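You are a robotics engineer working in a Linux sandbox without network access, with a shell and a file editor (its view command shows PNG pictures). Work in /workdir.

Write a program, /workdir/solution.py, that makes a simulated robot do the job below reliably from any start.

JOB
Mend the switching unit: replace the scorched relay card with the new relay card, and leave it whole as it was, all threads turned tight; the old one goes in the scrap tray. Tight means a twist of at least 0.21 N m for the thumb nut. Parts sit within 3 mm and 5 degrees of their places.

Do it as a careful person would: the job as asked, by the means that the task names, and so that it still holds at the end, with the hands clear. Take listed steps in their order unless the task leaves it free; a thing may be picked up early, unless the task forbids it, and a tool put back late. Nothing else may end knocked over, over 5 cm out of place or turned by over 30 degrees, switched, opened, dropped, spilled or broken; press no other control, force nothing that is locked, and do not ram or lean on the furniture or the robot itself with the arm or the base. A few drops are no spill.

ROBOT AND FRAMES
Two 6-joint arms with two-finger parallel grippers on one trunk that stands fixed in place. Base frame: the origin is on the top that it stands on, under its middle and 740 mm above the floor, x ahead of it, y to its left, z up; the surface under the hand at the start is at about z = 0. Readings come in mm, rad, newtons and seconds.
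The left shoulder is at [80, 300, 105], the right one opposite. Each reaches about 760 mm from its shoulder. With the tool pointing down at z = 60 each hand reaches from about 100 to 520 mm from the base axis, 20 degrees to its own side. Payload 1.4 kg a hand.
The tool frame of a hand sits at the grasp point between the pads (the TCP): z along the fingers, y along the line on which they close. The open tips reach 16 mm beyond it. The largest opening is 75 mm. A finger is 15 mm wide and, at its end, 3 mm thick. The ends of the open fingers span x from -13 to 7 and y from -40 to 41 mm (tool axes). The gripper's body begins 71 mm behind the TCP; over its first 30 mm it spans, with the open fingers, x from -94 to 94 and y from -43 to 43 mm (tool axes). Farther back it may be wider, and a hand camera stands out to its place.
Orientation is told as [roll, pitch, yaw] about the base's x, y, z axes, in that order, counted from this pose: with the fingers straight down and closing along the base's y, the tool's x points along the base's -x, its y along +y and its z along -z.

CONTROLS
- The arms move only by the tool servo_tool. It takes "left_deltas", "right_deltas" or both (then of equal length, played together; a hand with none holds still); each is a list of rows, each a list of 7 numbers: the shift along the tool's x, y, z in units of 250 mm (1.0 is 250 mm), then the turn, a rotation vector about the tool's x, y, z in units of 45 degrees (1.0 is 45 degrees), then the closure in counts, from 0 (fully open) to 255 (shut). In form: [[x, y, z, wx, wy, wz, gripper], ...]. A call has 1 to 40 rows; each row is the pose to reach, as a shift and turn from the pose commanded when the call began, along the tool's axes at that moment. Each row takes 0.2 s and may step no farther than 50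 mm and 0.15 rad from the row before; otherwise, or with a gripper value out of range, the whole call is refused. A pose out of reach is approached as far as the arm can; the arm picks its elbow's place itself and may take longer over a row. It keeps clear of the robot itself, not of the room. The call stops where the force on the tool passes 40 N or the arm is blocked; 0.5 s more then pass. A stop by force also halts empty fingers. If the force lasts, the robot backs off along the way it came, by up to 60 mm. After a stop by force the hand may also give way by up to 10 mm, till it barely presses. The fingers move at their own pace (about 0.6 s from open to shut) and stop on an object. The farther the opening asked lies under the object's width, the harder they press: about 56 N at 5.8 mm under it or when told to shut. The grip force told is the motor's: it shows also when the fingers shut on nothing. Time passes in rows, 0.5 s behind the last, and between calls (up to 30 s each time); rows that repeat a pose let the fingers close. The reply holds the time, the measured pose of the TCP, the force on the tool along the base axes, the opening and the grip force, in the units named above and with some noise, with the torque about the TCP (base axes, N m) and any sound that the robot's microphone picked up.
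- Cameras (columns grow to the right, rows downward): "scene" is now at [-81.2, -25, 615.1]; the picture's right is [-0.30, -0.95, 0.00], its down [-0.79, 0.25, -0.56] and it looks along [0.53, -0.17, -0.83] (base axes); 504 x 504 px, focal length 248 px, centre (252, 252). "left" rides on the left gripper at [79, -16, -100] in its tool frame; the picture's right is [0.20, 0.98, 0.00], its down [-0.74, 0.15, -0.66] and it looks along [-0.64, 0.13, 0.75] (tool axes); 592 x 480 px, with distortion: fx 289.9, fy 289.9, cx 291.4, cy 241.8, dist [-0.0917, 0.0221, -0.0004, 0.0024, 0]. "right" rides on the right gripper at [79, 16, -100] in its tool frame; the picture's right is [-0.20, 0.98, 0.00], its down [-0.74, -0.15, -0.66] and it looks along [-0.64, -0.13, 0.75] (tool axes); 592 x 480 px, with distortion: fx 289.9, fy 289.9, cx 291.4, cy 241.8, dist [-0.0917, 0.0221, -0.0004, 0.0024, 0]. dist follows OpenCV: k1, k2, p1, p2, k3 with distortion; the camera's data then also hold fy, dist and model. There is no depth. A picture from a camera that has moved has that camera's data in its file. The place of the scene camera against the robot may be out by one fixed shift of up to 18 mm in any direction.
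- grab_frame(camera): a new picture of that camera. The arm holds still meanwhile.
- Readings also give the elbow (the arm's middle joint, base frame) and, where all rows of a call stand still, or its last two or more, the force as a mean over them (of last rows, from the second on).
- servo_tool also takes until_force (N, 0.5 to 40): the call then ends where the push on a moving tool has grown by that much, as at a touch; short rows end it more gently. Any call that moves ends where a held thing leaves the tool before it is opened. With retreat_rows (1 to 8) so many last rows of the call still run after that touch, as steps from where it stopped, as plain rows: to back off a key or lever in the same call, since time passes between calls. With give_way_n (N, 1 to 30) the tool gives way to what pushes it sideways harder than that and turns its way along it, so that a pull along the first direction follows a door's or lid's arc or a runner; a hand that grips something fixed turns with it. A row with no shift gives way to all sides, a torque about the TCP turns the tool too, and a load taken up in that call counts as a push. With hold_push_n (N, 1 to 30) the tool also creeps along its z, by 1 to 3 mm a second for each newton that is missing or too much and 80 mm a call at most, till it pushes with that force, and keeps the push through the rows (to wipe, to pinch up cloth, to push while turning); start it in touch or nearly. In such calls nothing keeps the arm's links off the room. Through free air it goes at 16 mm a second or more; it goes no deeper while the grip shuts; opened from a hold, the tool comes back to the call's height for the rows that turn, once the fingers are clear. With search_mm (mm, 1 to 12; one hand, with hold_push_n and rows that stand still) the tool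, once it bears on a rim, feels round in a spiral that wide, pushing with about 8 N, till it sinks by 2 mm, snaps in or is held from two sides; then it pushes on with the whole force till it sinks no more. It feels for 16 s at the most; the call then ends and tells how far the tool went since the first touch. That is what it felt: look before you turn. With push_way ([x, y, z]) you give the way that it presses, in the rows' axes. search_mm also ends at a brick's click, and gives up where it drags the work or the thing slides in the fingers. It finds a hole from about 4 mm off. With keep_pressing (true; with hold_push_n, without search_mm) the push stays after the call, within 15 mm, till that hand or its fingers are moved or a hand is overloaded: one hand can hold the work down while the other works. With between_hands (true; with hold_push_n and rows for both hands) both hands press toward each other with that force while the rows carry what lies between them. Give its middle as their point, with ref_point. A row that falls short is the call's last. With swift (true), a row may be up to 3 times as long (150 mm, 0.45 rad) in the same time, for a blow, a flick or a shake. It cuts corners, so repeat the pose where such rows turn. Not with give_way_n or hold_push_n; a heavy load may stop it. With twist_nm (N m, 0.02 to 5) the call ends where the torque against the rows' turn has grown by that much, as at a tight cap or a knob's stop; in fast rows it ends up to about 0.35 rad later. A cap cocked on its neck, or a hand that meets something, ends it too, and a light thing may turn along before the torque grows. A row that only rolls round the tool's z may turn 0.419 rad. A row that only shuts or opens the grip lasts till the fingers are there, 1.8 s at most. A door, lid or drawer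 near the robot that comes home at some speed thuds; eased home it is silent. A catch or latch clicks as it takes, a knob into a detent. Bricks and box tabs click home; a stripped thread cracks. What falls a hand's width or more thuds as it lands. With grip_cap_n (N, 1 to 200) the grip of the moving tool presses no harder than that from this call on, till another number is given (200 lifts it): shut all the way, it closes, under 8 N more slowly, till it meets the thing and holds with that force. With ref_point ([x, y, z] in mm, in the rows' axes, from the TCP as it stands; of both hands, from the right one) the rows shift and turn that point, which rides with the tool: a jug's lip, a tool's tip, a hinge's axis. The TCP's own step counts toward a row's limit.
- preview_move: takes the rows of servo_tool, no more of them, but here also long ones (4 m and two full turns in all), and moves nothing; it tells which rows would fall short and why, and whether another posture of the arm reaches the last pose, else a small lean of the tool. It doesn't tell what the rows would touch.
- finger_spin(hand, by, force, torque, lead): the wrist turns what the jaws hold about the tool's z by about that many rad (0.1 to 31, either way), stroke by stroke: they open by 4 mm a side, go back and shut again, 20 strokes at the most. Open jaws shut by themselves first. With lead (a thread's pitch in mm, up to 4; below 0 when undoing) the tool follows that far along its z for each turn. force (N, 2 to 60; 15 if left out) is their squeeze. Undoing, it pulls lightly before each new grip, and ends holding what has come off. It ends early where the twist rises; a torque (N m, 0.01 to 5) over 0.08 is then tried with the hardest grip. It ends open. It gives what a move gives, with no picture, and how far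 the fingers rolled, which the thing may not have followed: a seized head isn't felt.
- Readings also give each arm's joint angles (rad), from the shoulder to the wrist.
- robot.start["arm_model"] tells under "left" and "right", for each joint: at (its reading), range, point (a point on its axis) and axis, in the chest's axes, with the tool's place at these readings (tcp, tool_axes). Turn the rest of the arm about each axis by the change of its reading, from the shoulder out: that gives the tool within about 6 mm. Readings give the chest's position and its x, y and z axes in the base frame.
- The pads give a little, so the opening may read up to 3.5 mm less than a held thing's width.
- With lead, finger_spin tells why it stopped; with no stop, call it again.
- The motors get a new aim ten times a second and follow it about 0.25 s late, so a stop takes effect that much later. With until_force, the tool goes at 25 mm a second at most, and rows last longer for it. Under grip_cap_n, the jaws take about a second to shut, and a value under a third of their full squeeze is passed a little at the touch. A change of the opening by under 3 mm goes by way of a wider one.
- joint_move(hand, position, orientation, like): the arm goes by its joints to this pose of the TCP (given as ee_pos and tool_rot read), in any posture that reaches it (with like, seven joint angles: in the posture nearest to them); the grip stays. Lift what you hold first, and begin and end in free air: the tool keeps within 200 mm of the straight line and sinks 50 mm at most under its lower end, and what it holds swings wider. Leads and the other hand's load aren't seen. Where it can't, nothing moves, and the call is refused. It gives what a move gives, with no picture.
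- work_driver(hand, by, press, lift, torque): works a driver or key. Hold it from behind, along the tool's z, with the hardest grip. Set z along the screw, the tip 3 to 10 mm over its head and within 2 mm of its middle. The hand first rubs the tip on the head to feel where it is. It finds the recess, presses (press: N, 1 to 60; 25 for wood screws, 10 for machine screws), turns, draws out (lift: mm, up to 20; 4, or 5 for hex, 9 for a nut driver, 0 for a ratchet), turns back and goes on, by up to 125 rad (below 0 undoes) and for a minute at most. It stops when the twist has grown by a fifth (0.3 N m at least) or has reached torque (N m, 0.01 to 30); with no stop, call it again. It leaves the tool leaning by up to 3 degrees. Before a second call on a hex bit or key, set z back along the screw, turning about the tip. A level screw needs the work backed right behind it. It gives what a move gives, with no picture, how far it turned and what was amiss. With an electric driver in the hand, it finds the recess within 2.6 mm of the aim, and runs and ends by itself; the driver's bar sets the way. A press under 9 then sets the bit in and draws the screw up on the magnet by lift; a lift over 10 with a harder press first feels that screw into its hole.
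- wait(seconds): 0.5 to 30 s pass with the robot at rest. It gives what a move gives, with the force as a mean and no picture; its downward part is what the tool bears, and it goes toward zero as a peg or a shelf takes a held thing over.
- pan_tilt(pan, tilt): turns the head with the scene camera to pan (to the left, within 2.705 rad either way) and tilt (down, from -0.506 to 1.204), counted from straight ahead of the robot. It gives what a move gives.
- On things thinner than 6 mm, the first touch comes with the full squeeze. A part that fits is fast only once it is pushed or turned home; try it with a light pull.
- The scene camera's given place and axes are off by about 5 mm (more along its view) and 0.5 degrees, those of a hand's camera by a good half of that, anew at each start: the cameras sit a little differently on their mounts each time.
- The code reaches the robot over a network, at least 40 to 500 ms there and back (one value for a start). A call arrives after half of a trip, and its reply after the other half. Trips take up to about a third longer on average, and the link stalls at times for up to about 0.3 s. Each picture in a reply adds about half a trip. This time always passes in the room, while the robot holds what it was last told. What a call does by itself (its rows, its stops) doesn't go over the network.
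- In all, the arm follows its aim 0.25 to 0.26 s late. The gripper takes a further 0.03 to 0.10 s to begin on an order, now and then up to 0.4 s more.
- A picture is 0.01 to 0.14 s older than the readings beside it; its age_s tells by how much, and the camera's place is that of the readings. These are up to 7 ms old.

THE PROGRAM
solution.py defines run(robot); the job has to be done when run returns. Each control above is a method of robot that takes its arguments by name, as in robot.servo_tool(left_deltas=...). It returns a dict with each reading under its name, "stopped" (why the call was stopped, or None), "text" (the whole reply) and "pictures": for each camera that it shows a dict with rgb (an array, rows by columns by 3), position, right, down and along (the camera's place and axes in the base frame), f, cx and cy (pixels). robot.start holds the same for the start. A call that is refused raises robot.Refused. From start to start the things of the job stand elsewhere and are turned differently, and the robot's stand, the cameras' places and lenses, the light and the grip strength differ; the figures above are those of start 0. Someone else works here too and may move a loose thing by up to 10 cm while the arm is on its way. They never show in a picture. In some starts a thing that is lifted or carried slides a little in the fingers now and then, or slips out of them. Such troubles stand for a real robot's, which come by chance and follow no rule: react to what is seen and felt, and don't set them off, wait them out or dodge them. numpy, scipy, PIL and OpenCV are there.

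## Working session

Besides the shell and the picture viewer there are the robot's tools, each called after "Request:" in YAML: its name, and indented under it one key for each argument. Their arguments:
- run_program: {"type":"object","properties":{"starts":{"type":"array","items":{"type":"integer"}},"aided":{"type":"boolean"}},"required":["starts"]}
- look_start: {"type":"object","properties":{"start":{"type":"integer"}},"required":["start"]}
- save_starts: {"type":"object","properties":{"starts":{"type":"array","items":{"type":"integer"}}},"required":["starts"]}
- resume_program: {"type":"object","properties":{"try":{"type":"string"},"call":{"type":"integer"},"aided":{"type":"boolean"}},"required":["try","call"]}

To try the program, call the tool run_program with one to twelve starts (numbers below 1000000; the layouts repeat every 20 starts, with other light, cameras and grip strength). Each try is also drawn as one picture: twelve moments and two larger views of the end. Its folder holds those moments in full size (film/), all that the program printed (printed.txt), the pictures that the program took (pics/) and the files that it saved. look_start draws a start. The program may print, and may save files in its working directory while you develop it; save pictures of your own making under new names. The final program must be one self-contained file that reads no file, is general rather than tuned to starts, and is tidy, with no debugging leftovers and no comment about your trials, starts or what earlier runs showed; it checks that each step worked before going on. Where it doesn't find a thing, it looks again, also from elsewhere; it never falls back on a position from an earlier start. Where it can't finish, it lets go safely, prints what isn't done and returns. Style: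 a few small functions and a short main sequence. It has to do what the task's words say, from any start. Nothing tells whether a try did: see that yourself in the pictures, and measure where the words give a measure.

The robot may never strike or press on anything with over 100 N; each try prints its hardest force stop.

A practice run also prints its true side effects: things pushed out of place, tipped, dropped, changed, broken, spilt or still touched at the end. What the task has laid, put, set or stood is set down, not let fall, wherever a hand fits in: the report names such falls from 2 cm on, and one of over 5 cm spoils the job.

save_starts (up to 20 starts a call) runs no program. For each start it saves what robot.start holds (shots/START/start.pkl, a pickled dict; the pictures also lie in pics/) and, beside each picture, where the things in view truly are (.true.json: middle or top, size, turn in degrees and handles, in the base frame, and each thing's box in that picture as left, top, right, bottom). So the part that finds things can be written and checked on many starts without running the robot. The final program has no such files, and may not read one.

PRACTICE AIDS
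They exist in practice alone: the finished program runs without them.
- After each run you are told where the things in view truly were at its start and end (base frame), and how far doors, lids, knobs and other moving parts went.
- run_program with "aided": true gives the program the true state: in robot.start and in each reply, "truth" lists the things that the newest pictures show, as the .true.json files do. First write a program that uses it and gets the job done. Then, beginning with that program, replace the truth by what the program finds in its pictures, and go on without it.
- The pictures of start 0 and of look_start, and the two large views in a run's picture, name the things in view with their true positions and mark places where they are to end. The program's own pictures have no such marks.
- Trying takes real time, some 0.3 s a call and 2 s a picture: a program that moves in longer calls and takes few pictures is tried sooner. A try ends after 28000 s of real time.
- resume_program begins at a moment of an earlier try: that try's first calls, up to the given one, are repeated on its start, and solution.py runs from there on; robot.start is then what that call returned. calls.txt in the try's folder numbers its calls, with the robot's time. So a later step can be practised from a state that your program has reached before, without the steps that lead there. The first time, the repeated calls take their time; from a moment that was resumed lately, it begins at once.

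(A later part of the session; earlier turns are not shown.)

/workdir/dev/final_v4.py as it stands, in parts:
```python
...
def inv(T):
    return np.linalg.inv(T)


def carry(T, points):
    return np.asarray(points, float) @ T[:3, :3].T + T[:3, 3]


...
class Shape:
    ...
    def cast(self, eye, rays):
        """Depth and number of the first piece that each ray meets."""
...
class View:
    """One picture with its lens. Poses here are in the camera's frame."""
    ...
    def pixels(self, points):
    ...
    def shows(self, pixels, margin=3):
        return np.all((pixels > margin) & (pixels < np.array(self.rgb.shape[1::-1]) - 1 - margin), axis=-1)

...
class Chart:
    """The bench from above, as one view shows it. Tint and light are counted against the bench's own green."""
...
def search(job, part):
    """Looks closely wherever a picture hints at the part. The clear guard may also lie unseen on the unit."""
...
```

```bash
cd /workdir; sed -n 800,1130p solution.py
```

```text
    def scene(self, *but):
        return [(thing.shape, thing.pose) for thing in self.known(*but)]

    def rest(self, but=None):
        for hand in self.hands:
            if hand is not but:
                hand.rest()


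# ---------------------------------------------------------------- seeing

def fit_thing(job, view, thing, guess, spread, searches=3):
    """Fits a thing from a guess in the base frame; the other things and the fingers may hide parts of it."""
    if np.ndim(spread) == 1:
        spread = axes_change(pose(*guess[:3, 3]), guess) * spread
    return Fit(view, thing.shape, inv(view.place) @ guess, spread, view.staged(job.scene(thing)), searches)


def sight(job, view, thing, spread, guesses=None, least=0.5):
    """Takes the thing's pose from the view, if it shows there. Where it fits badly, it is sought farther afield too."""
    found = []
    for widening, handicap in ((1, 0), (2.5, 0.08)):
        fits = [fit_thing(job, view, thing, guess, widening * np.array(spread)) for guess in guesses or [thing.pose]]
        found += [(fit.quality * (fit.count > 20) - handicap, view.place @ fit.pose) for fit in fits]
        quality, seen = max(found, key=first)
        if quality > 0.7:
            break
    if tilt_of(seen) > 110:  # the dark edges of a card's back fade into the shade
        least /= 2
    if quality > least:
        thing.pose = seen
    return quality > least


def look(job, hand):
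    """Takes a picture with the hand's camera, and from it the hand's true pose and the pose of its load."""
    view = View(job.robot.grab_frame(camera=hand.side)["pictures"][hand.side])
    view.place, view.foreground = hand.pose @ hand.mount, [(hand.fingers(), inv(hand.mount))]
    if hand.load:
        spread = axes_change(hand.pose @ pose(z=10), hand.load.pose) * [2.5, 0.7, 2.5, 1, 4, 1]
        view.shows_load = sight(job, view, hand.load, spread, least=0.45)
        hand.hold = inv(hand.pose) @ hand.load.pose
    if job.unit.pose is not None:
        change = axes_change(pose(*hand.pose[:3, 3]), job.unit.pose)
        fit = fit_thing(job, view, job.unit, job.unit.pose, 1.3 * change @ np.linalg.cholesky(hand.arm.doubt(hand.q)))
        view.shows_unit = fit.quality > 0.45 and fit.count > 100
        if view.shows_unit:
            seen = job.unit.pose @ inv(hand.mount @ fit.pose)
            hand.arm.learn(hand.q, hand.read, seen, change.T @ fit.information @ change)
            view.place = hand.pose @ hand.mount
            hand.follow_load()
    return view


def survey(job):
    """A chart of the bench from the scene camera, with the arms out of the way."""
    job.rest()
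    view = View(job.robot.grab_frame(camera="scene")["pictures"]["scene"])
    if job.unit.pose is not None:
        fit = fit_thing(job, view, job.unit, job.unit.pose, [4, 4, 4, 0.2, 0.2, 0.2])
        if fit.quality > 0.6:
            view.place = job.unit.pose @ inv(fit.pose)
    job.chart = Chart(view)
    return job.chart


def look_at(job, thing, place, height):
    """A chart from so far over a place, if a hand gets there, and from a new side if the place was looked at before."""
    def rated(hand, turn, lean, shift):
        T = moved(pose(*place[:3, 3], hand.arm.bearing(place) + turn, lean), (shift, 0, height)) @ DOWN
        stale = any(norm(gap(T, used)) < 55 for used in job.viewpoints)
        return abs(lean) / 2 + abs(shift) / 5 + 12 * stale + awkwardness(job, hand, thing, T, 60), hand, T

    cost, hand, stand = min((rated(hand, turn, lean, shift) for hand in job.hands for turn in (0, -45, 45, -90, 90)
                             for lean in (0, -20) for shift in (0, 50, -50)), key=first)
    if cost > 2 * HARD:
        return None
    job.viewpoints.append(stand)
    job.rest(but=hand)
    hand.width = 0 if hand.load else 75
    hand.travel(stand)
    hand.go(stand, within=5)
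    return Chart(look(job, hand))


def charts(job, thing):
    """Charts from the scene camera, then from the hands' cameras: where the thing is likeliest, then all over."""
    yield survey(job)
    if thing.pose is not None:
        places = [thing.pose[:2, 3]]
    else:
        places = job.chart.patches(job.chart.tinted(thing.tint), job.scene())[:3] if thing.tint else []
    for place in places + [(370, 0), (300, 170), (300, -170), (180, 0), (330, 350), (330, -350)]:
        if chart := look_at(job, thing, pose(*place), 150):
            yield chart


def locate(job, chart, thing, shape, yaws=range(-90, 90, 10)):
    """Takes the pose of a large thing that stands on the bench from the chart, if this shape of it shows there."""
    allowed, place = chart.in_view & ~chart.hidden(job.scene(thing, job.old_card)), chart.middle
    for _ in range(2):
        likeness, found = chart.likeliest(shape, thing.shape, [pose(*place, 0, yaw) for yaw in yaws], allowed)
        place = found[:2, 3] if likeness > 0.3 else place
    if likeness > 0.5:
        thing.pose = found
        sight(job, chart.view, thing, [8, 8, 0.01, 0.01, 0.01, 6], least=0.3)
    return likeness > 0.5


def find(job, thing, shape=None):
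    if not any(locate(job, chart, thing, shape or thing.shape) for chart in charts(job, thing)):
        raise Trouble(f"the {thing.name} is nowhere to be seen")


def find_things(job):
    job.robot.pan_tilt(pan=0, tilt=1.0)
    closed = unit_pieces() + placed(card_pieces(scorched=True), job.old_card.seat)
    closed = [piece for piece in closed if np.ptp(piece[0], axis=0).max() > 25]
    closed += [(carry(job.guard.seat, job.guard.shape.corners), (125, 130, 130), 0)]
    closed += [piece for nut in job.nuts for piece in placed(nut_pieces()[:1], nut.seat)]
    find(job, job.unit, Shape(closed))
    job.black_at_first = ndimage.binary_dilation(job.chart.black(), iterations=2)
    for part in job.fitted:
        part.pose = job.home(part)
    locate(job, job.chart, job.leaflet, Shape(leaflet_pieces(15)), range(-44, 45, 2))
    for thing in (job.tray, job.new_card):
        find(job, thing)


def get_bearings(job, hand):
    """Shows the unit to a hand's camera from several sides, so that the arm's errors become known."""
    job.rest(but=hand)
    sightings = 0
    for x, y, yaw in ((0, 40, 0), (-20, 90, 80), (0, 70, -70), (-30, 20, -30), (0, 100, 30), (20, 60, 0)):
        place = job.unit.pose @ pose(x, y * hand.sign)
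        hand.travel(pose(*place[:3, 3], hand.arm.bearing(place) + (yaw + 20) * hand.sign) @ DOWN)
        hand.jaws(75)
        sightings += look(job, hand).shows_unit
        if sightings == 3:
            return
    raise Trouble(f"the {hand.side} hand's camera does not find the unit")


# ---------------------------------------------------------------- planning

Plan = namedtuple("Plan", "cost hand grip width goal")
HARD, HOPELESS = 45, 150  # the awkwardness beyond which another way is sought, and beyond which none is tried


def crowding(job, part, points):
    """How much too near the points come to the robot's posts, the bench's ends, the bench and the things on it."""
    posts = [((0, 0), 80)] + [(hand.arm.foot, 100) for hand in job.hands]
    shift = np.mean([hand.arm.errors[:2] for hand in job.hands], axis=0)
    cost = sum(2 * max(0, radius - norm(points[:, :2] - shift - post).min()) for post, radius in posts)
    cost += 2 * max(0, job.sides[0] + 35 - points[:, 1].min(), points[:, 1].max() + 35 - job.sides[1])
    cost += 4 * max(0, -points[:, 2].min())
    for thing in job.known(part):
        clearance = thing.shape.clearance(carry(inv(thing.pose), points))
        cost += 4 * max(0, thing.berth - clearance) + 20 * max(0, -clearance)
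    return cost


def awkwardness(job, hand, part, T, width):
    """What speaks against a pose of the tool: it is hard to reach, it failed before, or the gripper has no room."""
    points = carry(T, gripper_points(width, hand.sign))
    if tilt_of(T @ DOWN) > 78 or points[:, 2].min() < -8:
        return np.inf
    if tilt_of(T @ DOWN) > 50:  # a tool held nearly level needs room to back out
        points = np.linspace(points, points - 70 * T[:3, 2], 8).reshape(-1, 3)
    q, miss = hand.arm.solve(T)
    aloft = raised(T, max(0, hand.TRAVEL_LEVEL + 25 - T[2, 3]))
    reach = norm(hand.arm.read_pose(q)[:2, 3] - hand.arm.foot)
    cost = 10 * miss + 10 * hand.arm.solve(aloft, q)[1] + 10 * max(0, abs(q[5]) - 1.6)
    cost += max(0, 240 - reach) / 10 + max(0, reach - 400) / 30 + max(0, -hand.sign * hand.arm.bearing(T) - 72) / 2
    cost += 2 * max(0, job.sides[0] + 75 - hand.arm.elbow(q)[1], hand.arm.elbow(q)[1] + 75 - job.sides[1])
    cost += sum(max(0, 210 - norm(T[:2, 3] - other.retreat[:2, 3])) for other in job.hands if other is not hand)
    cost += sum(25 for mishap in hand.mishaps if norm(gap(mishap, T) * [1, 1, 0.2, 1, 1, 1]) < 20)
    return cost + crowding(job, part, points)


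def sweep(job, hand, part, grip, *ends):
    """How much too near the part, and a gripper that turns it over, swing to anything tall between two poses."""
    postures = [hand.arm.solve(raised(T, hand.TRAVEL_LEVEL - T[2, 3]) @ grip)[0] for T in ends]
    points = np.vstack([carry(inv(grip), part.footprint)] + [gripper_points(0, hand.sign)] * int(part.tipped))
    return crowding(job, part, np.vstack([carry(T, points) for T, _ in hand.way(*postures, 30)]))


def odd_holds(part):
    """Poses of the fingertips, with the width there, from all sides. A card is held by its board's edges or rim."""
    leans = range(0, 360, 18)
    if part.tint != ORANGE_TINT:
        return [(pose(*part.middle, yaw, lean), width)
                for lean in leans for _, yaw, width in part.grips if yaw % 90 == 0]
    places = [(y, yaw) for y in (0, -18, 18, -36, 36) for yaw in (-90, 90)]
    by_rim = [(pose(18 * side, y, 3.7, pitch=90 * side) @ pose(yaw=yaw), 7.3) for side in (-1, 1) for y, yaw in places]
    return by_rim + [(pose(0, y, 10, yaw, lean), 54.4) for lean in leans for y, yaw in places]


def grips_on(job, part):
    """The ways to hold the part, as (cost, hand, the tool's pose in the part's frame, width)."""
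    if hand := job.holder(part):
        return [(0, hand, inv(hand.hold), float(hand.reading("opening")))]
    if part.tipped:
        return [(abs(tips[1, 3]) / 9, hand, tips @ DOWN @ pose(z=1 - TIP), width)
                for tips, width in odd_holds(part) for hand in job.hands]
    threaded = part.round and job.seated(part)
    return [(abs(lean) / 4 + 8 * (tips[2] > 15), hand,
             raised(pose(*tips, yaw, lean), abs(lean) / 10) @ DOWN @ pose(z=-TIP), width)
            for lean in ((0,) if threaded else (0, -14, 14, -26, 26)) for tips, yaw, width in part.grips
            for hand in ([job.nearest_hand(part.pose)] if threaded else job.hands)]


def best_plan(job, part, start, goals):
    """The hand and grip that take the part from the start to one of the goals most easily."""
    best = Plan(np.inf, *[None] * 4)
    for cost, hand, grip, width in grips_on(job, part):
        cost += 2 * hand.resting
        if cost < best.cost and not hand.load:
            cost += awkwardness(job, hand, part, start @ grip, width)
        if cost < best.cost:
            for goal in goals:
                total = cost + awkwardness(job, hand, part, goal @ grip, width) + norm(gap(start, goal)[3:]) / 45
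                if total < best.cost and (total := total + sweep(job, hand, part, grip, start, goal)) < best.cost:
                    best = Plan(total, hand, grip, width, goal)
    return best


def feasible(part, plan):
    if plan.cost > HOPELESS:
        raise Trouble(f"there is no safe way to move the {part.name}")
    return plan


def free_spots(job, part):
    """Poses on the bare bench at which the part could be laid aside, best first."""
    chart, home, spots = job.chart, job.home(part), []
    taken = job.scene(part)
    taken += [(other.shape, other.spot) for other in job.fitted if other.spot is not None and other is not part]
    room = ndimage.distance_transform_edt(chart.bare() & ~chart.hidden(taken)) * chart.CELL
    places = chart.GRID[30:150:2, 80:-80:4].reshape(-1, 3)
    handiest = carry(job.unit.pose, part.seat[:3, 3] - (110, 0, 0))
    for turn in (0,) if part.round else (0, -30, 30, -60, 60, 90):
        cells = chart.cells(places[:, None] + carry(pose(yaw=yaw_of(home) + turn), part.footprint)).clip(0)
        margin = room[cells[..., 0], cells[..., 1]].min(1)
        cost = norm(places - handiest) + abs(turn) + 5 * np.maximum(0, 30 - margin)
        cost += 3 * np.maximum(0, 225 - places[:, 0]) * (part is not job.guard)  # clear of the nooks by the posts
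        spots += [(cost[k], np.r_[places[k], yaw_of(home) + turn]) for k in np.flatnonzero(margin > 14)]
    given = []
    for _, spot in sorted(spots, key=first):
        if len(given) < 60 and all(norm(spot - other) > 36 for other in given):
            given.append(spot)
            yield pose(*spot)


def choose_spot(job, part, goals=None):
    """Picks a spot to which the part is easily brought, and from which it is easily brought on to the goals."""
    tried = []
    for spot in free_spots(job, part):
        cost = best_plan(job, part, part.pose, part.alike(spot)).cost + len(tried) / 2
        tried.append((cost + (best_plan(job, part, spot, goals).cost if goals else 0), spot))
        if min(tried, key=first)[0] < 8 + len(tried) / 2:
            break
    if not tried:
        raise Trouble(f"there is no room on the bench for the {part.name}")
    part.spot = min(tried, key=first)[1]


# ---------------------------------------------------------------- handling

def close_look(job, part, goals):
    """Looks for the part from just over where it should be."""
    cost, hand, grip, _, _ = best_plan(job, part, part.pose, goals)
    if cost > HARD:
        _, hand, grip, _, _ = feasible(part, best_plan(job, part, part.pose, [part.pose]))
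    job.rest(but=hand)
    hand.width = 75
    hand.travel(part.pose @ grip)
    hand.go(raised(part.pose @ grip, 50), within=5)
    guesses = [part.pose @ pose(yaw=yaw) for yaw in ((0, 180) if part.period == 360 else (0,))]
    spread = [1.5, 1.5, 1, 1, 1, 1] if job.seated(part) else [7, 7, 4, 6, 6, 7]
    return sight(job, look(job, hand), part, spread, guesses, 0.6)


def pick(job, part, goals):
    """Takes the part up, unless it is held already, so that it can be brought to one of the goals."""
    if job.holder(part):
        return feasible(part, best_plan(job, part, part.pose, goals))
    if part.lost or not close_look(job, part, goals):
        recover(job, part)
    plan = best_plan(job, part, part.pose, goals)
    if plan.cost > HARD and goals[0][2, 3] > 0 and not (job.seated(part) or part.tipped):
        lay_aside(job, part, goals)
        plan = best_plan(job, part, part.pose, goals)
    take_hold(job, part, feasible(part, plan))
    return plan


def reach_round(job, part, plan):
    """Brings the open fingers to both sides of the part, with a last look on the way."""
    _, hand, grip, width, _ = plan
    job.rest(but=hand)
    hand.width = min(75, width + 18)
    over = part.pose @ grip
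    rise = carry(part.pose, part.shape.corners)[:, 2].max() + TIP + 7 - over[2, 3]
    over = over @ pose(z=rise / over[2, 2]) if tilt_of(part.pose) > 15 else raised(over, rise)
    if norm(gap(hand.pose, over) * [1, 1, 0, 1, 1, 1]) > 30:
        hand.travel(over)
    hand.go(over, within=1.5)
    spread = [1, 1, 0.7, 0.7, 0.7, 1] if job.seated(part) else [2.5, 2.5, 1.5, 2, 2, 2.5]
    if not sight(job, look(job, hand), part, spread):
        part.lose("is no longer where it was")
    deeper = 3 * (part is job.guard and job.seated(part))  # on its pillars the thin guard has room under it
    hand.go(raised(part.pose @ grip, -deeper), within=1, pace=8)


def take_hold(job, part, plan):
    """Shuts the fingers on the part, which centres it between them, and lifts it slowly till it is free."""
    _, hand, grip, width, _ = plan
    reach_round(job, part, plan)
    hand.jaws(0)
    try:
        if abs(hand.reading("opening") - width) > 4:
            hand.fail(f"did not get hold of the {part.name}")
        hand.load, hand.hold = part, twist(untwist(inv(hand.pose) @ part.pose @ grip) * [1, 0, 1, 0, 1, 0]) @ inv(grip)
        hand.follow_load()
        if not look(job, hand).shows_load:
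            part.lose("does not lie right between the fingers")
        hand.go(raised(hand.pose, part.entry + 10), within=5, pace=5)
    except Trouble:
        let_go(hand)
```

```bash
cd /workdir; ls shots | wc -l; ls runs | sed 's/.*start//' | sort -n | uniq | wc -l; python3 - <<'P'
from PIL import Image
ims=[Image.open(f'/workdir/runs/047_start240/pics/000_{c}.png').convert('RGB') for c in ('left','right')]
W=Image.new('RGB',(1184,480))
for i,m in enumerate(ims): W.paste(m,(592*i,0))
W.save('/tmp/h240.png')
P
```

```text
21
170
```

View /tmp/h240.png

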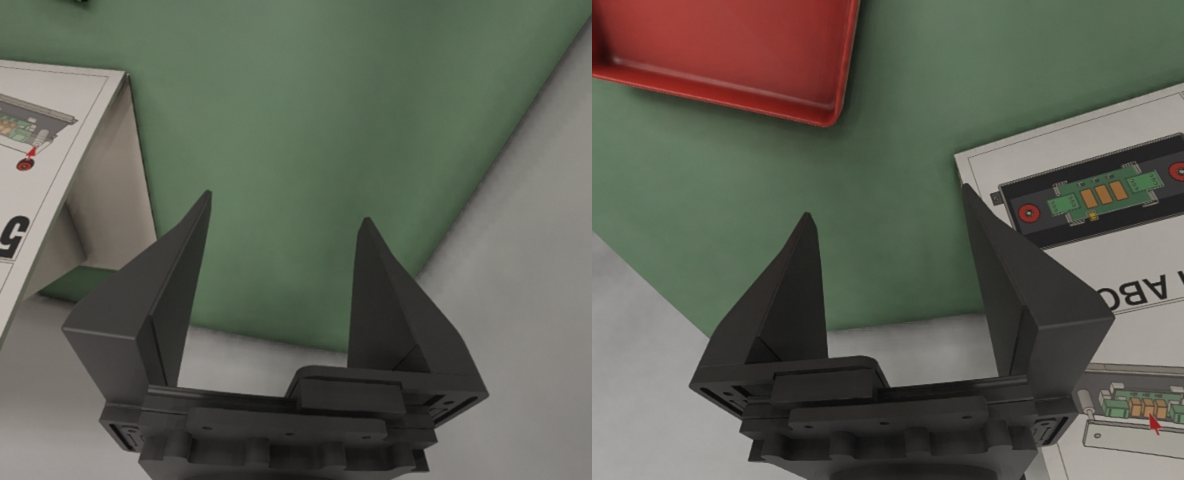

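Request:
save_starts:
  starts: [1000,1001,1002,1003,1004,1005,1006,1007,1008,1009,1010,1011,1012,1013,1014,1015,1016,1017,1018,1019]

```text
shots/1000: start.pkl, pics/000_scene.true.json, pics/000_right.true.json, pics/000_left.true.json
shots/1001: start.pkl, pics/000_scene.true.json, pics/000_right.true.json, pics/000_left.true.json
shots/1002: start.pkl, pics/000_scene.true.json, pics/000_right.true.json, pics/000_left.true.json
shots/1003: start.pkl, pics/000_scene.true.json, pics/000_right.true.json, pics/000_left.true.json
shots/1004: start.pkl, pics/000_scene.true.json, pics/000_right.true.json, pics/000_left.true.json
shots/1005: start.pkl, pics/000_scene.true.json, pics/000_right.true.json, pics/000_left.true.json
shots/1006: start.pkl, pics/000_scene.true.json, pics/000_right.true.json, pics/000_left.true.json
shots/1007: start.pkl, pics/000_scene.true.json, pics/000_right.true.json, pics/000_left.true.json
shots/1008: start.pkl, pics/000_scene.true.json, pics/000_right.true.json, pics/000_left.true.json
shots/1009: start.pkl, pics/000_scene.true.json, pics/000_right.true.json, pics/000_left.true.json
shots/1010: start.pkl, pics/000_scene.true.json, pics/000_right.true.json, pics/000_left.true.json
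shots/1011: start.pkl, pics/000_scene.true.json, pics/000_right.true.json, pics/000_left.true.json
shots/1012: start.pkl, pics/000_scene.true.json, pics/000_right.true.json, pics/000_left.true.json
shots/1013: start.pkl, pics/000_scene.true.json, pics/000_right.true.json, pics/000_left.true.json
shots/1014: start.pkl, pics/000_scene.true.json, pics/000_right.true.json, pics/000_left.true.json
shots/1015: start.pkl, pics/000_scene.true.json, pics/000_right.true.json, pics/000_left.true.json
shots/1016: start.pkl, pics/000_scene.true.json, pics/000_right.true.json, pics/000_left.true.json
shots/1017: start.pkl, pics/000_scene.true.json, pics/000_right.true.json, pics/000_left.true.json
shots/1018: start.pkl, pics/000_scene.true.json, pics/000_right.true.json, pics/000_left.true.json
shots/1019: start.pkl, pics/000_scene.true.json, pics/000_right.true.json, pics/000_left.true.json
```

```bash
cd /workdir; cat > dev/cast.py <<'P'
import sys,glob,json,re,numpy as np
from PIL import Image
sys.path.insert(0,'/workdir/dev')
import final_v4 as S
def load(d,cam):
    j=json.load(open(f'{d}/pics/000_{cam}.json')); j['rgb']=np.array(Image.open(f'{d}/pics/000_{cam}.png').convert('RGB')); return j
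def dirs():
    D={}
    for d in sorted(glob.glob('/workdir/runs/*_start*'))+sorted(glob.glob('/workdir/shots/*')):
        m=re.search(r'(\d+)$',d)
        if m and glob.glob(d+'/pics/000_scene.png') and glob.glob(d+'/pics/000_left.png'): D.setdefault(int(m.group(1)),d)
    return D
if __name__=='__main__':
    rows=[]
    for s,d in sorted(dirs().items()):
        r=[s]
        for cam in ('scene','left','right'):
            v=S.View(load(d,cam))
            G=S.Chart.GRID
            if cam=='scene': P=G[(G[...,0]>90)&(G[...,0]<400)&(abs(G[...,1])<250)]
            else:
                sg=1 if cam=='left' else -1
                P=G[(G[...,0]>250)&(G[...,0]<420)&(abs(G[...,1]-sg*300)<120)]
            px=v.pixels(S.carry(S.inv(v.place),P)); px=px[v.shows(px)].round().astype(int)
            c=v.rgb[px[:,1],px[:,0]].astype(float)+1
            g=np.log(c[:,1]**2/c[:,0]/c[:,2])/2
            ok=(g>0.12)&(c[:,1]>40)
            m=np.median(c[ok],0) if ok.any() else np.ones(3)
            r+= [ok.mean(),np.median(g[ok]),m[1],m[0]/m[1],m[2]/m[1]]
        rows.append(r)
    rows=np.array(rows); np.save('/tmp/cast.npy',rows)
    np.set_printoptions(precision=2,suppress=True,linewidth=200)
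    print(len(rows))
    for p in (0,1,5,25,50,75,95,99,100): print(p,np.percentile(rows[:,1:],p,axis=0))
    for k in (4,5,9,10,14,15):
        o=np.argsort(rows[:,k]); print(k,[(int(rows[i,0]),round(rows[i,k],2)) for i in list(o[:4])+list(o[-4:])])
P
python3 dev/cast.py 2>&1 | sed 's/np.float64//g'
```

```text
199
0 [  0.62   0.14 103.     0.74   0.62   0.51   0.17  88.     0.72   0.74   0.29   0.17  98.     0.72   0.73]
1 [  0.63   0.18 107.96   0.75   0.74   0.53   0.18  96.84   0.73   0.75   0.3    0.18 100.     0.75   0.74]
5 [  0.66   0.19 114.9    0.76   0.76   0.54   0.2  111.     0.75   0.77   0.34   0.19 106.9    0.76   0.75]
25 [  0.7    0.2  125.     0.78   0.8    0.63   0.21 124.     0.78   0.79   0.62   0.2  118.     0.79   0.79]
50 [  0.72   0.21 135.     0.8    0.81   0.75   0.21 133.     0.8    0.81   0.79   0.21 127.     0.81   0.82]
75 [  0.76   0.22 145.     0.82   0.83   0.95   0.22 142.5    0.82   0.83   1.     0.22 142.     0.83   0.84]
95 [  0.8    0.24 156.1    0.86   0.87   1.     0.24 157.3    0.85   0.86   1.     0.23 156.     0.86   0.86]
99 [  0.82   0.25 172.02   0.88   0.88   1.     0.25 165.68   0.86   0.88   1.     0.24 166.42   0.88   0.89]
100 [  0.82   0.26 175.     1.21   0.88   1.     0.26 256.     0.86   0.89   1.     0.25 247.     0.89   0.9 ]
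4 [(191, (0.74)), (103, (0.75)), (234, (0.75)), (198, (0.75)), (171, (0.88)), (38, (0.88)), (170, (0.89)), (240, (1.21))]
5 [(240, (0.62)), (116, (0.73)), (246, (0.74)), (3, (0.74)), (109, (0.87)), (118, (0.88)), (187, (0.88)), (1010, (0.88))]
9 [(113, (0.72)), (101, (0.72)), (165, (0.73)), (250, (0.74)), (155, (0.86)), (170, (0.86)), (33, (0.86)), (204, (0.86))]
10 [(116, (0.74)), (33, (0.74)), (1004, (0.75)), (242, (0.75)), (198, (0.87)), (9, (0.88)), (183, (0.88)), (135, (0.89))]
14 [(135, (0.72)), (200, (0.74)), (222, (0.75)), (159, (0.75)), (245, (0.88)), (244, (0.88)), (2, (0.88)), (204, (0.89))]
15 [(196, (0.73)), (124, (0.74)), (152, (0.74)), (244, (0.74)), (183, (0.89)), (1010, (0.89)), (14, (0.89)), (135, (0.9))]
```

```bash
cd /workdir; nproc; cat > /tmp/fr.py <<'P'
import glob,re,numpy as np,cv2
from multiprocessing import Pool
r=np.load('/tmp/cast.npy')
for k in (3,8,13):
    o=np.argsort(r[:,k]); print(k,[(int(r[i,0]),int(r[i,k])) for i in list(o[:4])+list(o[-4:])])
for d in ('shots/240','runs/047_start240'): print(d,cv2.imread(d+'/pics/000_scene.png').mean((0,1))[::-1])
def f(d):
    out=[];n=0
    for cam in ('scene','left','right'):
        fs=sorted(glob.glob(f'{d}/pics/*_{cam}.png'))
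        if len(fs)<4: continue
        M=[]
        for p in fs:
            im=cv2.imread(p)[...,::-1]
            m=np.median((im[440:478,200:400] if cam!='scene' else im[::4,::4]).reshape(-1,3),0)+1.
            M.append([np.log(m[1]),np.log(m[0]/m[1]),np.log(m[2]/m[1])])
        M=np.array(M); D=M-np.median(M,0); n+=len(M)
        for p,x in zip(fs,D):
            if abs(x[0])>0.45 or abs(x[1])>0.15 or abs(x[2])>0.15: out.append((p,x.round(2)))
    return n,out
ds=[d for d in sorted(glob.glob('runs/0*_start*')) if re.search(r'/(031|035|039|040|046|047)_',d)]
R=Pool(6).map(f,ds)
print(sum(n for n,_ in R),'frames')
O=[o for _,oo in R for o in oo]; print(len(O))
for o in O[:60]: print(*o)
P
python3 /tmp/fr.py
```

```text
2
3 [(1005, 103), (240, 106), (185, 108), (219, 110), (12, 170), (181, 172), (1002, 173), (3, 175)]
8 [(177, 88), (21, 89), (132, 97), (139, 98), (26, 165), (1015, 165), (248, 199), (1018, 256)]
13 [(218, 98), (112, 100), (159, 100), (240, 103), (109, 166), (101, 166), (33, 187), (191, 247)]
shots/240 [174.49047304 121.07619992  90.27273085]
runs/047_start240 [174.49047304 121.07619992  90.27273085]
8256 frames
53
runs/031_start169/pics/494_left.png [ 0.47  0.01 -0.01]
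runs/031_start174/pics/011_left.png [0.48 0.02 0.  ]
runs/035_start177/pics/015_left.png [ 0.45 -0.01 -0.01]
runs/035_start177/pics/039_left.png [ 0.5  -0.01  0.02]
runs/035_start177/pics/113_left.png [ 0.5  -0.01  0.02]
runs/035_start177/pics/120_left.png [ 0.45 -0.01 -0.01]
runs/035_start177/pics/500_left.png [ 0.47 -0.01 -0.01]
runs/035_start180/pics/326_left.png [-0.46 -0.01 -0.01]
runs/035_start182/pics/535_left.png [0.47 0.01 0.  ]
runs/035_start187/pics/313_left.png [ 0.47 -0.01 -0.  ]
runs/035_start187/pics/324_left.png [ 0.48  0.01 -0.  ]
runs/039_start201/pics/015_left.png [ 0.45 -0.    0.  ]
runs/039_start201/pics/451_left.png [0.51 0.01 0.01]
runs/039_start201/pics/464_left.png [0.47 0.01 0.  ]
runs/039_start201/pics/474_left.png [ 0.45 -0.    0.  ]
runs/039_start201/pics/542_left.png [0.47 0.01 0.01]
runs/039_start203/pics/516_left.png [0.48 0.   0.01]
runs/039_start205/pics/110_left.png [0.46 0.01 0.01]
runs/039_start205/pics/116_left.png [0.46 0.01 0.01]
runs/039_start206/pics/507_left.png [ 0.49  0.   -0.01]
runs/039_start209/pics/015_left.png [0.5  0.02 0.02]
runs/039_start209/pics/455_left.png [0.49 0.02 0.02]
runs/039_start210/pics/513_left.png [ 0.46  0.02 -0.  ]
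runs/040_start215/pics/483_left.png [ 0.49  0.   -0.  ]
runs/040_start217/pics/120_left.png [0.45 0.01 0.01]
runs/040_start221/pics/011_left.png [ 0.55  0.   -0.  ]
runs/040_start221/pics/015_left.png [0.53 0.   0.02]
runs/040_start221/pics/039_left.png [0.53 0.   0.02]
runs/040_start221/pics/113_left.png [0.61 0.01 0.02]
runs/040_start221/pics/120_left.png [0.5 0.  0. ]
runs/040_start221/pics/418_left.png [0.5 0.  0. ]
runs/040_start221/pics/421_left.png [0.5  0.   0.02]
runs/040_start221/pics/426_left.png [ 0.46 -0.    0.  ]
runs/040_start221/pics/430_left.png [ 0.57  0.   -0.  ]
runs/040_start221/pics/434_left.png [0.48 0.   0.  ]
runs/040_start221/pics/436_left.png [0.5 0.  0. ]
runs/040_start221/pics/438_left.png [0.53 0.   0.  ]
runs/040_start221/pics/441_left.png [ 0.57  0.   -0.  ]
runs/040_start221/pics/447_left.png [ 0.55  0.   -0.  ]
runs/040_start221/pics/506_left.png [0.53 0.   0.  ]
runs/040_start223/pics/308_left.png [ 0.5  -0.01  0.01]
runs/046_start216/pics/015_left.png [ 0.48 -0.    0.01]
runs/046_start227/pics/558_left.png [0.47 0.01 0.  ]
runs/046_start230/pics/015_left.png [ 0.48  0.01 -0.02]
runs/046_start231/pics/015_left.png [ 0.47  0.   -0.  ]
runs/046_start231/pics/040_left.png [0.46 0.   0.01]
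runs/046_start231/pics/434_left.png [0.47 0.   0.01]
runs/046_start231/pics/470_left.png [ 0.52 -0.01 -0.  ]
runs/046_start231/pics/624_left.png [ 0.51  0.   -0.  ]
runs/046_start231/pics/627_left.png [0.46 0.   0.01]
runs/047_start242/pics/523_left.png [0.53 0.   0.  ]
runs/047_start245/pics/015_left.png [ 0.49  0.01 -0.  ]
runs/047_start246/pics/116_left.png [0.47 0.01 0.  ]
```

```bash
cd /workdir; ls -d runs/*_start191 runs/*_start33 runs/*_start248; python3 - <<'P'
import glob,cv2,numpy as np
rows=[]
for d,cam in ((glob.glob('runs/*_start191')[0],'right'),('runs/047_start248','left')):
    fs=sorted(glob.glob(f'{d}/pics/*_{cam}.png'))
    print(d,[(p.split('/')[-1][:3],int(np.median(cv2.imread(p)[440:478,200:400,1]))) for p in fs])
    pick=[fs[i] for i in (0,1,len(fs)//2,-1)] if len(fs)>3 else (fs*4)[:4]
    rows.append(np.hstack([cv2.resize(cv2.imread(p),(370,300)) for p in pick]))
rows.append(np.hstack([cv2.resize(cv2.imread(p),(370,300)) for p in ('shots/1018/pics/000_left.png','shots/1018/pics/000_right.png','shots/1018/pics/000_scene.png',glob.glob('runs/*_start33')[0]+'/pics/000_right.png')]))
cv2.imwrite('/tmp/o.png',np.vstack(rows))
P
```

```text
runs/013_start33
runs/016_start33
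runs/017_start33
runs/036_start191
runs/047_start248
runs/036_start191 [('000', 101), ('024', 113), ('029', 105), ('033', 104), ('121', 96), ('123', 108), ('188', 97), ('196', 95), ('227', 94), ('229', 107), ('234', 88), ('244', 118), ('247', 98), ('260', 94), ('263', 130), ('273', 93), ('275', 95), ('278', 88), ('283', 91), ('288', 93), ('294', 111), ('296', 106), ('301', 107), ('305', 93), ('311', 97), ('316', 111), ('319', 101), ('322', 110), ('327', 113), ('331', 108), ('333', 106), ('338', 114), ('340', 106), ('371', 128), ('375', 127), ('381', 109), ('385', 106), ('387', 107), ('389', 98), ('392', 113), ('396', 97), ('399', 106), ('404', 106), ('409', 106), ('413', 114), ('415', 110), ('417', 103), ('420', 98), ('423', 101), ('427', 93), ('433', 94), ('438', 105), ('442', 117), ('444', 106), ('446', 107), ('449', 102), ('468', 118), ('471', 111), ('590', 91), ('592', 88), ('596', 93), ('601', 91), ('605', 100), ('608', 97), ('611', 105), ('613', 100), ('615', 102), ('618', 98), ('621', 106), ('623', 96), ('682', 113), ('684', 101)]
runs/047_start248 [('000', 70), ('011', 91), ('015', 78), ('019', 70), ('039', 69), ('042', 56), ('106', 70), ('111', 67), ('118', 85), ('121', 56), ('181', 80), ('188', 81), ('194', 61), ('197', 63), ('200', 62), ('206', 62), ('211', 64), ('216', 57), ('218', 56), ('222', 62), ('227', 52), ('232', 54), ('290', 65), ('295', 73), ('299', 69), ('303', 82), ('308', 86), ('312', 86), ('314', 85), ('316', 93), ('318', 76), ('321', 78), ('324', 55), ('327', 51), ('333', 56), ('338', 58), ('342', 56), ('346', 61), ('349', 52), ('351', 56), ('353', 59), ('356', 53), ('386', 59), ('390', 62), ('395', 63), ('400', 60), ('404', 61), ('406', 61), ('408', 50), ('412', 59), ('415', 60), ('419', 64), ('424', 66), ('428', 68), ('432', 65), ('436', 68),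 ('438', 68), ('440', 64), ('444', 66), ('447', 50), ('449', 73), ('505', 64), ('507', 80), ('510', 52), ('514', 53), ('519', 52), ('525', 62), ('529', 59), ('533', 57), ('536', 53), ('538', 55), ('540', 61), ('543', 53), ('546', 54), ('548', 79), ('603', 59), ('606', 90)]
```

View /tmp/o.png

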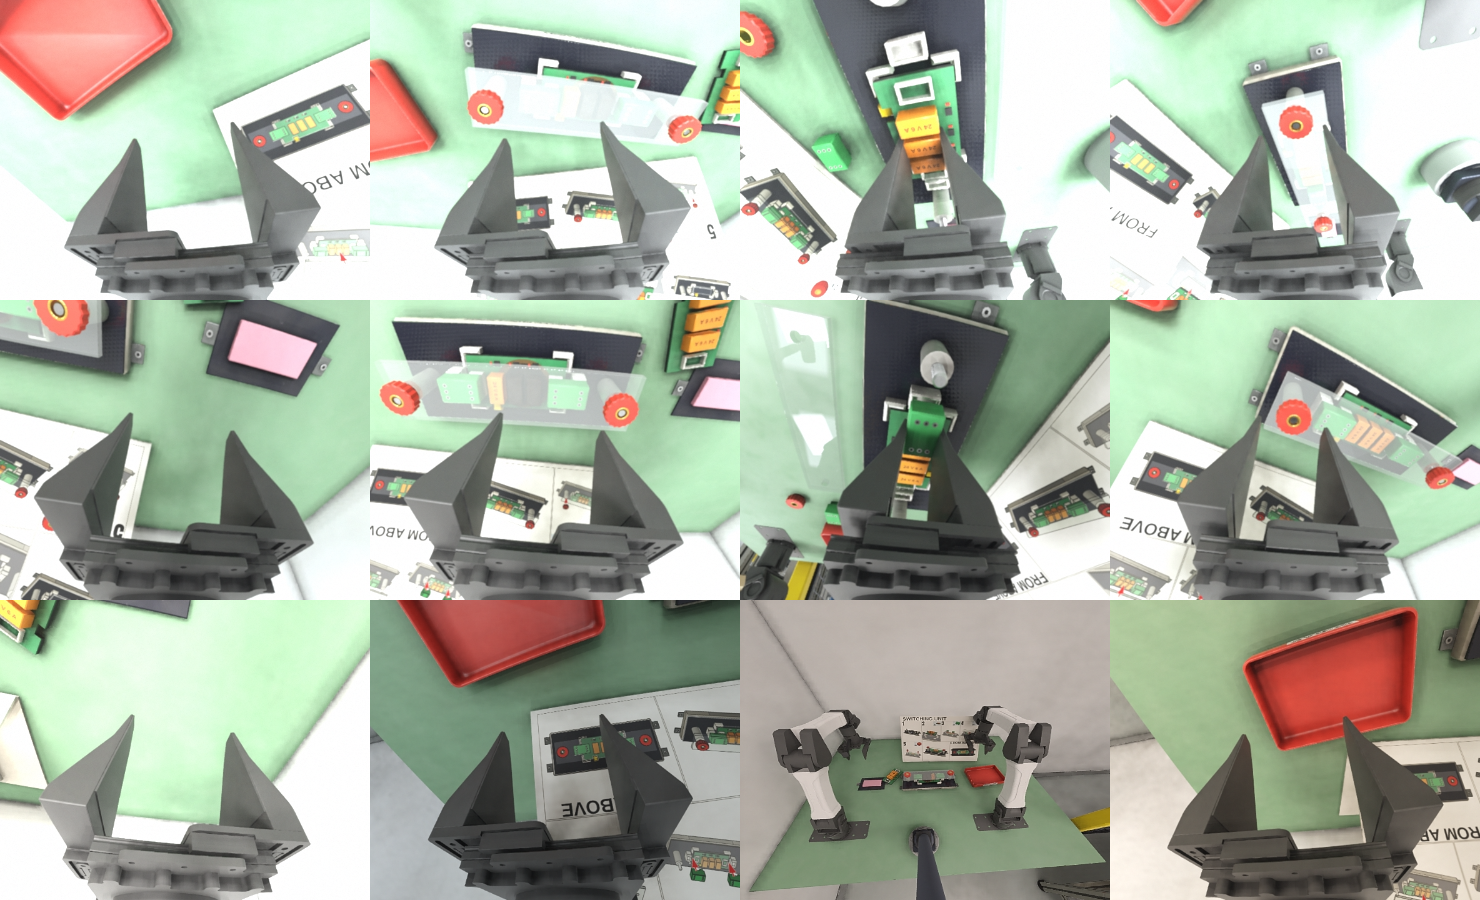

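Request:
save_starts:
  starts: [1020,1021,1022,1023,1024,1025,1026,1027,1028,1029,1030,1031,1032,1033,1034,1035,1036,1037,1038,1039]

```text
shots/1020: start.pkl, pics/000_scene.true.json, pics/000_right.true.json, pics/000_left.true.json
shots/1021: start.pkl, pics/000_scene.true.json, pics/000_right.true.json, pics/000_left.true.json
shots/1022: start.pkl, pics/000_scene.true.json, pics/000_right.true.json, pics/000_left.true.json
shots/1023: start.pkl, pics/000_scene.true.json, pics/000_right.true.json, pics/000_left.true.json
shots/1024: start.pkl, pics/000_scene.true.json, pics/000_right.true.json, pics/000_left.true.json
shots/1025: start.pkl, pics/000_scene.true.json, pics/000_right.true.json, pics/000_left.true.json
shots/1026: start.pkl, pics/000_scene.true.json, pics/000_right.true.json, pics/000_left.true.json
shots/1027: start.pkl, pics/000_scene.true.json, pics/000_right.true.json, pics/000_left.true.json
shots/1028: start.pkl, pics/000_scene.true.json, pics/000_right.true.json, pics/000_left.true.json
shots/1029: start.pkl, pics/000_scene.true.json, pics/000_right.true.json, pics/000_left.true.json
shots/1030: start.pkl, pics/000_scene.true.json, pics/000_right.true.json, pics/000_left.true.json
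shots/1031: start.pkl, pics/000_scene.true.json, pics/000_right.true.json, pics/000_left.true.json
shots/1032: start.pkl, pics/000_scene.true.json, pics/000_right.true.json, pics/000_left.true.json
shots/1033: start.pkl, pics/000_scene.true.json, pics/000_right.true.json, pics/000_left.true.json
shots/1034: start.pkl, pics/000_scene.true.json, pics/000_right.true.json, pics/000_left.true.json
shots/1035: start.pkl, pics/000_scene.true.json, pics/000_right.true.json, pics/000_left.true.json
shots/1036: start.pkl, pics/000_scene.true.json, pics/000_right.true.json, pics/000_left.true.json
shots/1037: start.pkl, pics/000_scene.true.json, pics/000_right.true.json, pics/000_left.true.json
shots/1038: start.pkl, pics/000_scene.true.json, pics/000_right.true.json, pics/000_left.true.json
shots/1039: start.pkl, pics/000_scene.true.json, pics/000_right.true.json, pics/000_left.true.json
```

Request:
save_starts:
  starts: [1040,1041,1042,1043,1044,1045,1046,1047,1048,1049,1050,1051,1052,1053,1054,1055,1056,1057,1058,1059]

```text
shots/1040: start.pkl, pics/000_scene.true.json, pics/000_right.true.json, pics/000_left.true.json
shots/1041: start.pkl, pics/000_scene.true.json, pics/000_right.true.json, pics/000_left.true.json
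shots/1042: start.pkl, pics/000_scene.true.json, pics/000_right.true.json, pics/000_left.true.json
shots/1043: start.pkl, pics/000_scene.true.json, pics/000_right.true.json, pics/000_left.true.json
shots/1044: start.pkl, pics/000_scene.true.json, pics/000_right.true.json, pics/000_left.true.json
shots/1045: start.pkl, pics/000_scene.true.json, pics/000_right.true.json, pics/000_left.true.json
shots/1046: start.pkl, pics/000_scene.true.json, pics/000_right.true.json, pics/000_left.true.json
shots/1047: start.pkl, pics/000_scene.true.json, pics/000_right.true.json, pics/000_left.true.json
shots/1048: start.pkl, pics/000_scene.true.json, pics/000_right.true.json, pics/000_left.true.json
shots/1049: start.pkl, pics/000_scene.true.json, pics/000_right.true.json, pics/000_left.true.json
shots/1050: start.pkl, pics/000_scene.true.json, pics/000_right.true.json, pics/000_left.true.json
shots/1051: start.pkl, pics/000_scene.true.json, pics/000_right.true.json, pics/000_left.true.json
shots/1052: start.pkl, pics/000_scene.true.json, pics/000_right.true.json, pics/000_left.true.json
shots/1053: start.pkl, pics/000_scene.true.json, pics/000_right.true.json, pics/000_left.true.json
shots/1054: start.pkl, pics/000_scene.true.json, pics/000_right.true.json, pics/000_left.true.json
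shots/1055: start.pkl, pics/000_scene.true.json, pics/000_right.true.json, pics/000_left.true.json
shots/1056: start.pkl, pics/000_scene.true.json, pics/000_right.true.json, pics/000_left.true.json
shots/1057: start.pkl, pics/000_scene.true.json, pics/000_right.true.json, pics/000_left.true.json
shots/1058: start.pkl, pics/000_scene.true.json, pics/000_right.true.json, pics/000_left.true.json
shots/1059: start.pkl, pics/000_scene.true.json, pics/000_right.true.json, pics/000_left.true.json
```

Request:
save_starts:
  starts: [1060,1061,1062,1063,1064,1065,1066,1067,1068,1069,1070,1071,1072,1073,1074,1075,1076,1077,1078,1079]

```text
shots/1060: start.pkl, pics/000_scene.true.json, pics/000_right.true.json, pics/000_left.true.json
shots/1061: start.pkl, pics/000_scene.true.json, pics/000_right.true.json, pics/000_left.true.json
shots/1062: start.pkl, pics/000_scene.true.json, pics/000_right.true.json, pics/000_left.true.json
shots/1063: start.pkl, pics/000_scene.true.json, pics/000_right.true.json, pics/000_left.true.json
shots/1064: start.pkl, pics/000_scene.true.json, pics/000_right.true.json, pics/000_left.true.json
shots/1065: start.pkl, pics/000_scene.true.json, pics/000_right.true.json, pics/000_left.true.json
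shots/1066: start.pkl, pics/000_scene.true.json, pics/000_right.true.json, pics/000_left.true.json
shots/1067: start.pkl, pics/000_scene.true.json, pics/000_right.true.json, pics/000_left.true.json
shots/1068: start.pkl, pics/000_scene.true.json, pics/000_right.true.json, pics/000_left.true.json
shots/1069: start.pkl, pics/000_scene.true.json, pics/000_right.true.json, pics/000_left.true.json
shots/1070: start.pkl, pics/000_scene.true.json, pics/000_right.true.json, pics/000_left.true.json
shots/1071: start.pkl, pics/000_scene.true.json, pics/000_right.true.json, pics/000_left.true.json
shots/1072: start.pkl, pics/000_scene.true.json, pics/000_right.true.json, pics/000_left.true.json
shots/1073: start.pkl, pics/000_scene.true.json, pics/000_right.true.json, pics/000_left.true.json
shots/1074: start.pkl, pics/000_scene.true.json, pics/000_right.true.json, pics/000_left.true.json
shots/1075: start.pkl, pics/000_scene.true.json, pics/000_right.true.json, pics/000_left.true.json
shots/1076: start.pkl, pics/000_scene.true.json, pics/000_right.true.json, pics/000_left.true.json
shots/1077: start.pkl, pics/000_scene.true.json, pics/000_right.true.json, pics/000_left.true.json
shots/1078: start.pkl, pics/000_scene.true.json, pics/000_right.true.json, pics/000_left.true.json
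shots/1079: start.pkl, pics/000_scene.true.json, pics/000_right.true.json, pics/000_left.true.json
```

Request:
save_starts:
  starts: [1080,1081,1082,1083,1084,1085,1086,1087,1088,1089,1090,1091,1092,1093,1094,1095,1096,1097,1098,1099]

```text
shots/1080: start.pkl, pics/000_scene.true.json, pics/000_right.true.json, pics/000_left.true.json
shots/1081: start.pkl, pics/000_scene.true.json, pics/000_right.true.json, pics/000_left.true.json
shots/1082: start.pkl, pics/000_scene.true.json, pics/000_right.true.json, pics/000_left.true.json
shots/1083: start.pkl, pics/000_scene.true.json, pics/000_right.true.json, pics/000_left.true.json
shots/1084: start.pkl, pics/000_scene.true.json, pics/000_right.true.json, pics/000_left.true.json
shots/1085: start.pkl, pics/000_scene.true.json, pics/000_right.true.json, pics/000_left.true.json
shots/1086: start.pkl, pics/000_scene.true.json, pics/000_right.true.json, pics/000_left.true.json
shots/1087: start.pkl, pics/000_scene.true.json, pics/000_right.true.json, pics/000_left.true.json
shots/1088: start.pkl, pics/000_scene.true.json, pics/000_right.true.json, pics/000_left.true.json
shots/1089: start.pkl, pics/000_scene.true.json, pics/000_right.true.json, pics/000_left.true.json
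shots/1090: start.pkl, pics/000_scene.true.json, pics/000_right.true.json, pics/000_left.true.json
shots/1091: start.pkl, pics/000_scene.true.json, pics/000_right.true.json, pics/000_left.true.json
shots/1092: start.pkl, pics/000_scene.true.json, pics/000_right.true.json, pics/000_left.true.json
shots/1093: start.pkl, pics/000_scene.true.json, pics/000_right.true.json, pics/000_left.true.json
shots/1094: start.pkl, pics/000_scene.true.json, pics/000_right.true.json, pics/000_left.true.json
shots/1095: start.pkl, pics/000_scene.true.json, pics/000_right.true.json, pics/000_left.true.json
shots/1096: start.pkl, pics/000_scene.true.json, pics/000_right.true.json, pics/000_left.true.json
shots/1097: start.pkl, pics/000_scene.true.json, pics/000_right.true.json, pics/000_left.true.json
shots/1098: start.pkl, pics/000_scene.true.json, pics/000_right.true.json, pics/000_left.true.json
shots/1099: start.pkl, pics/000_scene.true.json, pics/000_right.true.json, pics/000_left.true.json
```

Request:
save_starts:
  starts: [1100,1101,1102,1103,1104,1105,1106,1107,1108,1109,1110,1111,1112,1113,1114,1115,1116,1117,1118,1119]

```text
shots/1100: start.pkl, pics/000_scene.true.json, pics/000_right.true.json, pics/000_left.true.json
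shots/1101: start.pkl, pics/000_scene.true.json, pics/000_right.true.json, pics/000_left.true.json
shots/1102: start.pkl, pics/000_scene.true.json, pics/000_right.true.json, pics/000_left.true.json
shots/1103: start.pkl, pics/000_scene.true.json, pics/000_right.true.json, pics/000_left.true.json
shots/1104: start.pkl, pics/000_scene.true.json, pics/000_right.true.json, pics/000_left.true.json
shots/1105: start.pkl, pics/000_scene.true.json, pics/000_right.true.json, pics/000_left.true.json
shots/1106: start.pkl, pics/000_scene.true.json, pics/000_right.true.json, pics/000_left.true.json
shots/1107: start.pkl, pics/000_scene.true.json, pics/000_right.true.json, pics/000_left.true.json
shots/1108: start.pkl, pics/000_scene.true.json, pics/000_right.true.json, pics/000_left.true.json
shots/1109: start.pkl, pics/000_scene.true.json, pics/000_right.true.json, pics/000_left.true.json
shots/1110: start.pkl, pics/000_scene.true.json, pics/000_right.true.json, pics/000_left.true.json
shots/1111: start.pkl, pics/000_scene.true.json, pics/000_right.true.json, pics/000_left.true.json
shots/1112: start.pkl, pics/000_scene.true.json, pics/000_right.true.json, pics/000_left.true.json
shots/1113: start.pkl, pics/000_scene.true.json, pics/000_right.true.json, pics/000_left.true.json
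shots/1114: start.pkl, pics/000_scene.true.json, pics/000_right.true.json, pics/000_left.true.json
shots/1115: start.pkl, pics/000_scene.true.json, pics/000_right.true.json, pics/000_left.true.json
shots/1116: start.pkl, pics/000_scene.true.json, pics/000_right.true.json, pics/000_left.true.json
shots/1117: start.pkl, pics/000_scene.true.json, pics/000_right.true.json, pics/000_left.true.json
shots/1118: start.pkl, pics/000_scene.true.json, pics/000_right.true.json, pics/000_left.true.json
shots/1119: start.pkl, pics/000_scene.true.json, pics/000_right.true.json, pics/000_left.true.json
```

Request:
save_starts:
  starts: [1120,1121,1122,1123,1124,1125,1126,1127,1128,1129,1130,1131,1132,1133,1134,1135,1136,1137,1138,1139]

```text
shots/1120: start.pkl, pics/000_scene.true.json, pics/000_right.true.json, pics/000_left.true.json
shots/1121: start.pkl, pics/000_scene.true.json, pics/000_right.true.json, pics/000_left.true.json
shots/1122: start.pkl, pics/000_scene.true.json, pics/000_right.true.json, pics/000_left.true.json
shots/1123: start.pkl, pics/000_scene.true.json, pics/000_right.true.json, pics/000_left.true.json
shots/1124: start.pkl, pics/000_scene.true.json, pics/000_right.true.json, pics/000_left.true.json
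shots/1125: start.pkl, pics/000_scene.true.json, pics/000_right.true.json, pics/000_left.true.json
shots/1126: start.pkl, pics/000_scene.true.json, pics/000_right.true.json, pics/000_left.true.json
shots/1127: start.pkl, pics/000_scene.true.json, pics/000_right.true.json, pics/000_left.true.json
shots/1128: start.pkl, pics/000_scene.true.json, pics/000_right.true.json, pics/000_left.true.json
shots/1129: start.pkl, pics/000_scene.true.json, pics/000_right.true.json, pics/000_left.true.json
shots/1130: start.pkl, pics/000_scene.true.json, pics/000_right.true.json, pics/000_left.true.json
shots/1131: start.pkl, pics/000_scene.true.json, pics/000_right.true.json, pics/000_left.true.json
shots/1132: start.pkl, pics/000_scene.true.json, pics/000_right.true.json, pics/000_left.true.json
shots/1133: start.pkl, pics/000_scene.true.json, pics/000_right.true.json, pics/000_left.true.json
shots/1134: start.pkl, pics/000_scene.true.json, pics/000_right.true.json, pics/000_left.true.json
shots/1135: start.pkl, pics/000_scene.true.json, pics/000_right.true.json, pics/000_left.true.json
shots/1136: start.pkl, pics/000_scene.true.json, pics/000_right.true.json, pics/000_left.true.json
shots/1137: start.pkl, pics/000_scene.true.json, pics/000_right.true.json, pics/000_left.true.json
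shots/1138: start.pkl, pics/000_scene.true.json, pics/000_right.true.json, pics/000_left.true.json
shots/1139: start.pkl, pics/000_scene.true.json, pics/000_right.true.json, pics/000_left.true.json
```

Request:
save_starts:
  starts: [1140,1141,1142,1143,1144,1145,1146,1147,1148,1149,1150,1151,1152,1153,1154,1155,1156,1157,1158,1159]

```text
shots/1140: start.pkl, pics/000_scene.true.json, pics/000_right.true.json, pics/000_left.true.json
shots/1141: start.pkl, pics/000_scene.true.json, pics/000_right.true.json, pics/000_left.true.json
shots/1142: start.pkl, pics/000_scene.true.json, pics/000_right.true.json, pics/000_left.true.json
shots/1143: start.pkl, pics/000_scene.true.json, pics/000_right.true.json, pics/000_left.true.json
shots/1144: start.pkl, pics/000_scene.true.json, pics/000_right.true.json, pics/000_left.true.json
shots/1145: start.pkl, pics/000_scene.true.json, pics/000_right.true.json, pics/000_left.true.json
shots/1146: start.pkl, pics/000_scene.true.json, pics/000_right.true.json, pics/000_left.true.json
shots/1147: start.pkl, pics/000_scene.true.json, pics/000_right.true.json, pics/000_left.true.json
shots/1148: start.pkl, pics/000_scene.true.json, pics/000_right.true.json, pics/000_left.true.json
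shots/1149: start.pkl, pics/000_scene.true.json, pics/000_right.true.json, pics/000_left.true.json
shots/1150: start.pkl, pics/000_scene.true.json, pics/000_right.true.json, pics/000_left.true.json
shots/1151: start.pkl, pics/000_scene.true.json, pics/000_right.true.json, pics/000_left.true.json
shots/1152: start.pkl, pics/000_scene.true.json, pics/000_right.true.json, pics/000_left.true.json
shots/1153: start.pkl, pics/000_scene.true.json, pics/000_right.true.json, pics/000_left.true.json
shots/1154: start.pkl, pics/000_scene.true.json, pics/000_right.true.json, pics/000_left.true.json
shots/1155: start.pkl, pics/000_scene.true.json, pics/000_right.true.json, pics/000_left.true.json
shots/1156: start.pkl, pics/000_scene.true.json, pics/000_right.true.json, pics/000_left.true.json
shots/1157: start.pkl, pics/000_scene.true.json, pics/000_right.true.json, pics/000_left.true.json
shots/1158: start.pkl, pics/000_scene.true.json, pics/000_right.true.json, pics/000_left.true.json
shots/1159: start.pkl, pics/000_scene.true.json, pics/000_right.true.json, pics/000_left.true.json
```

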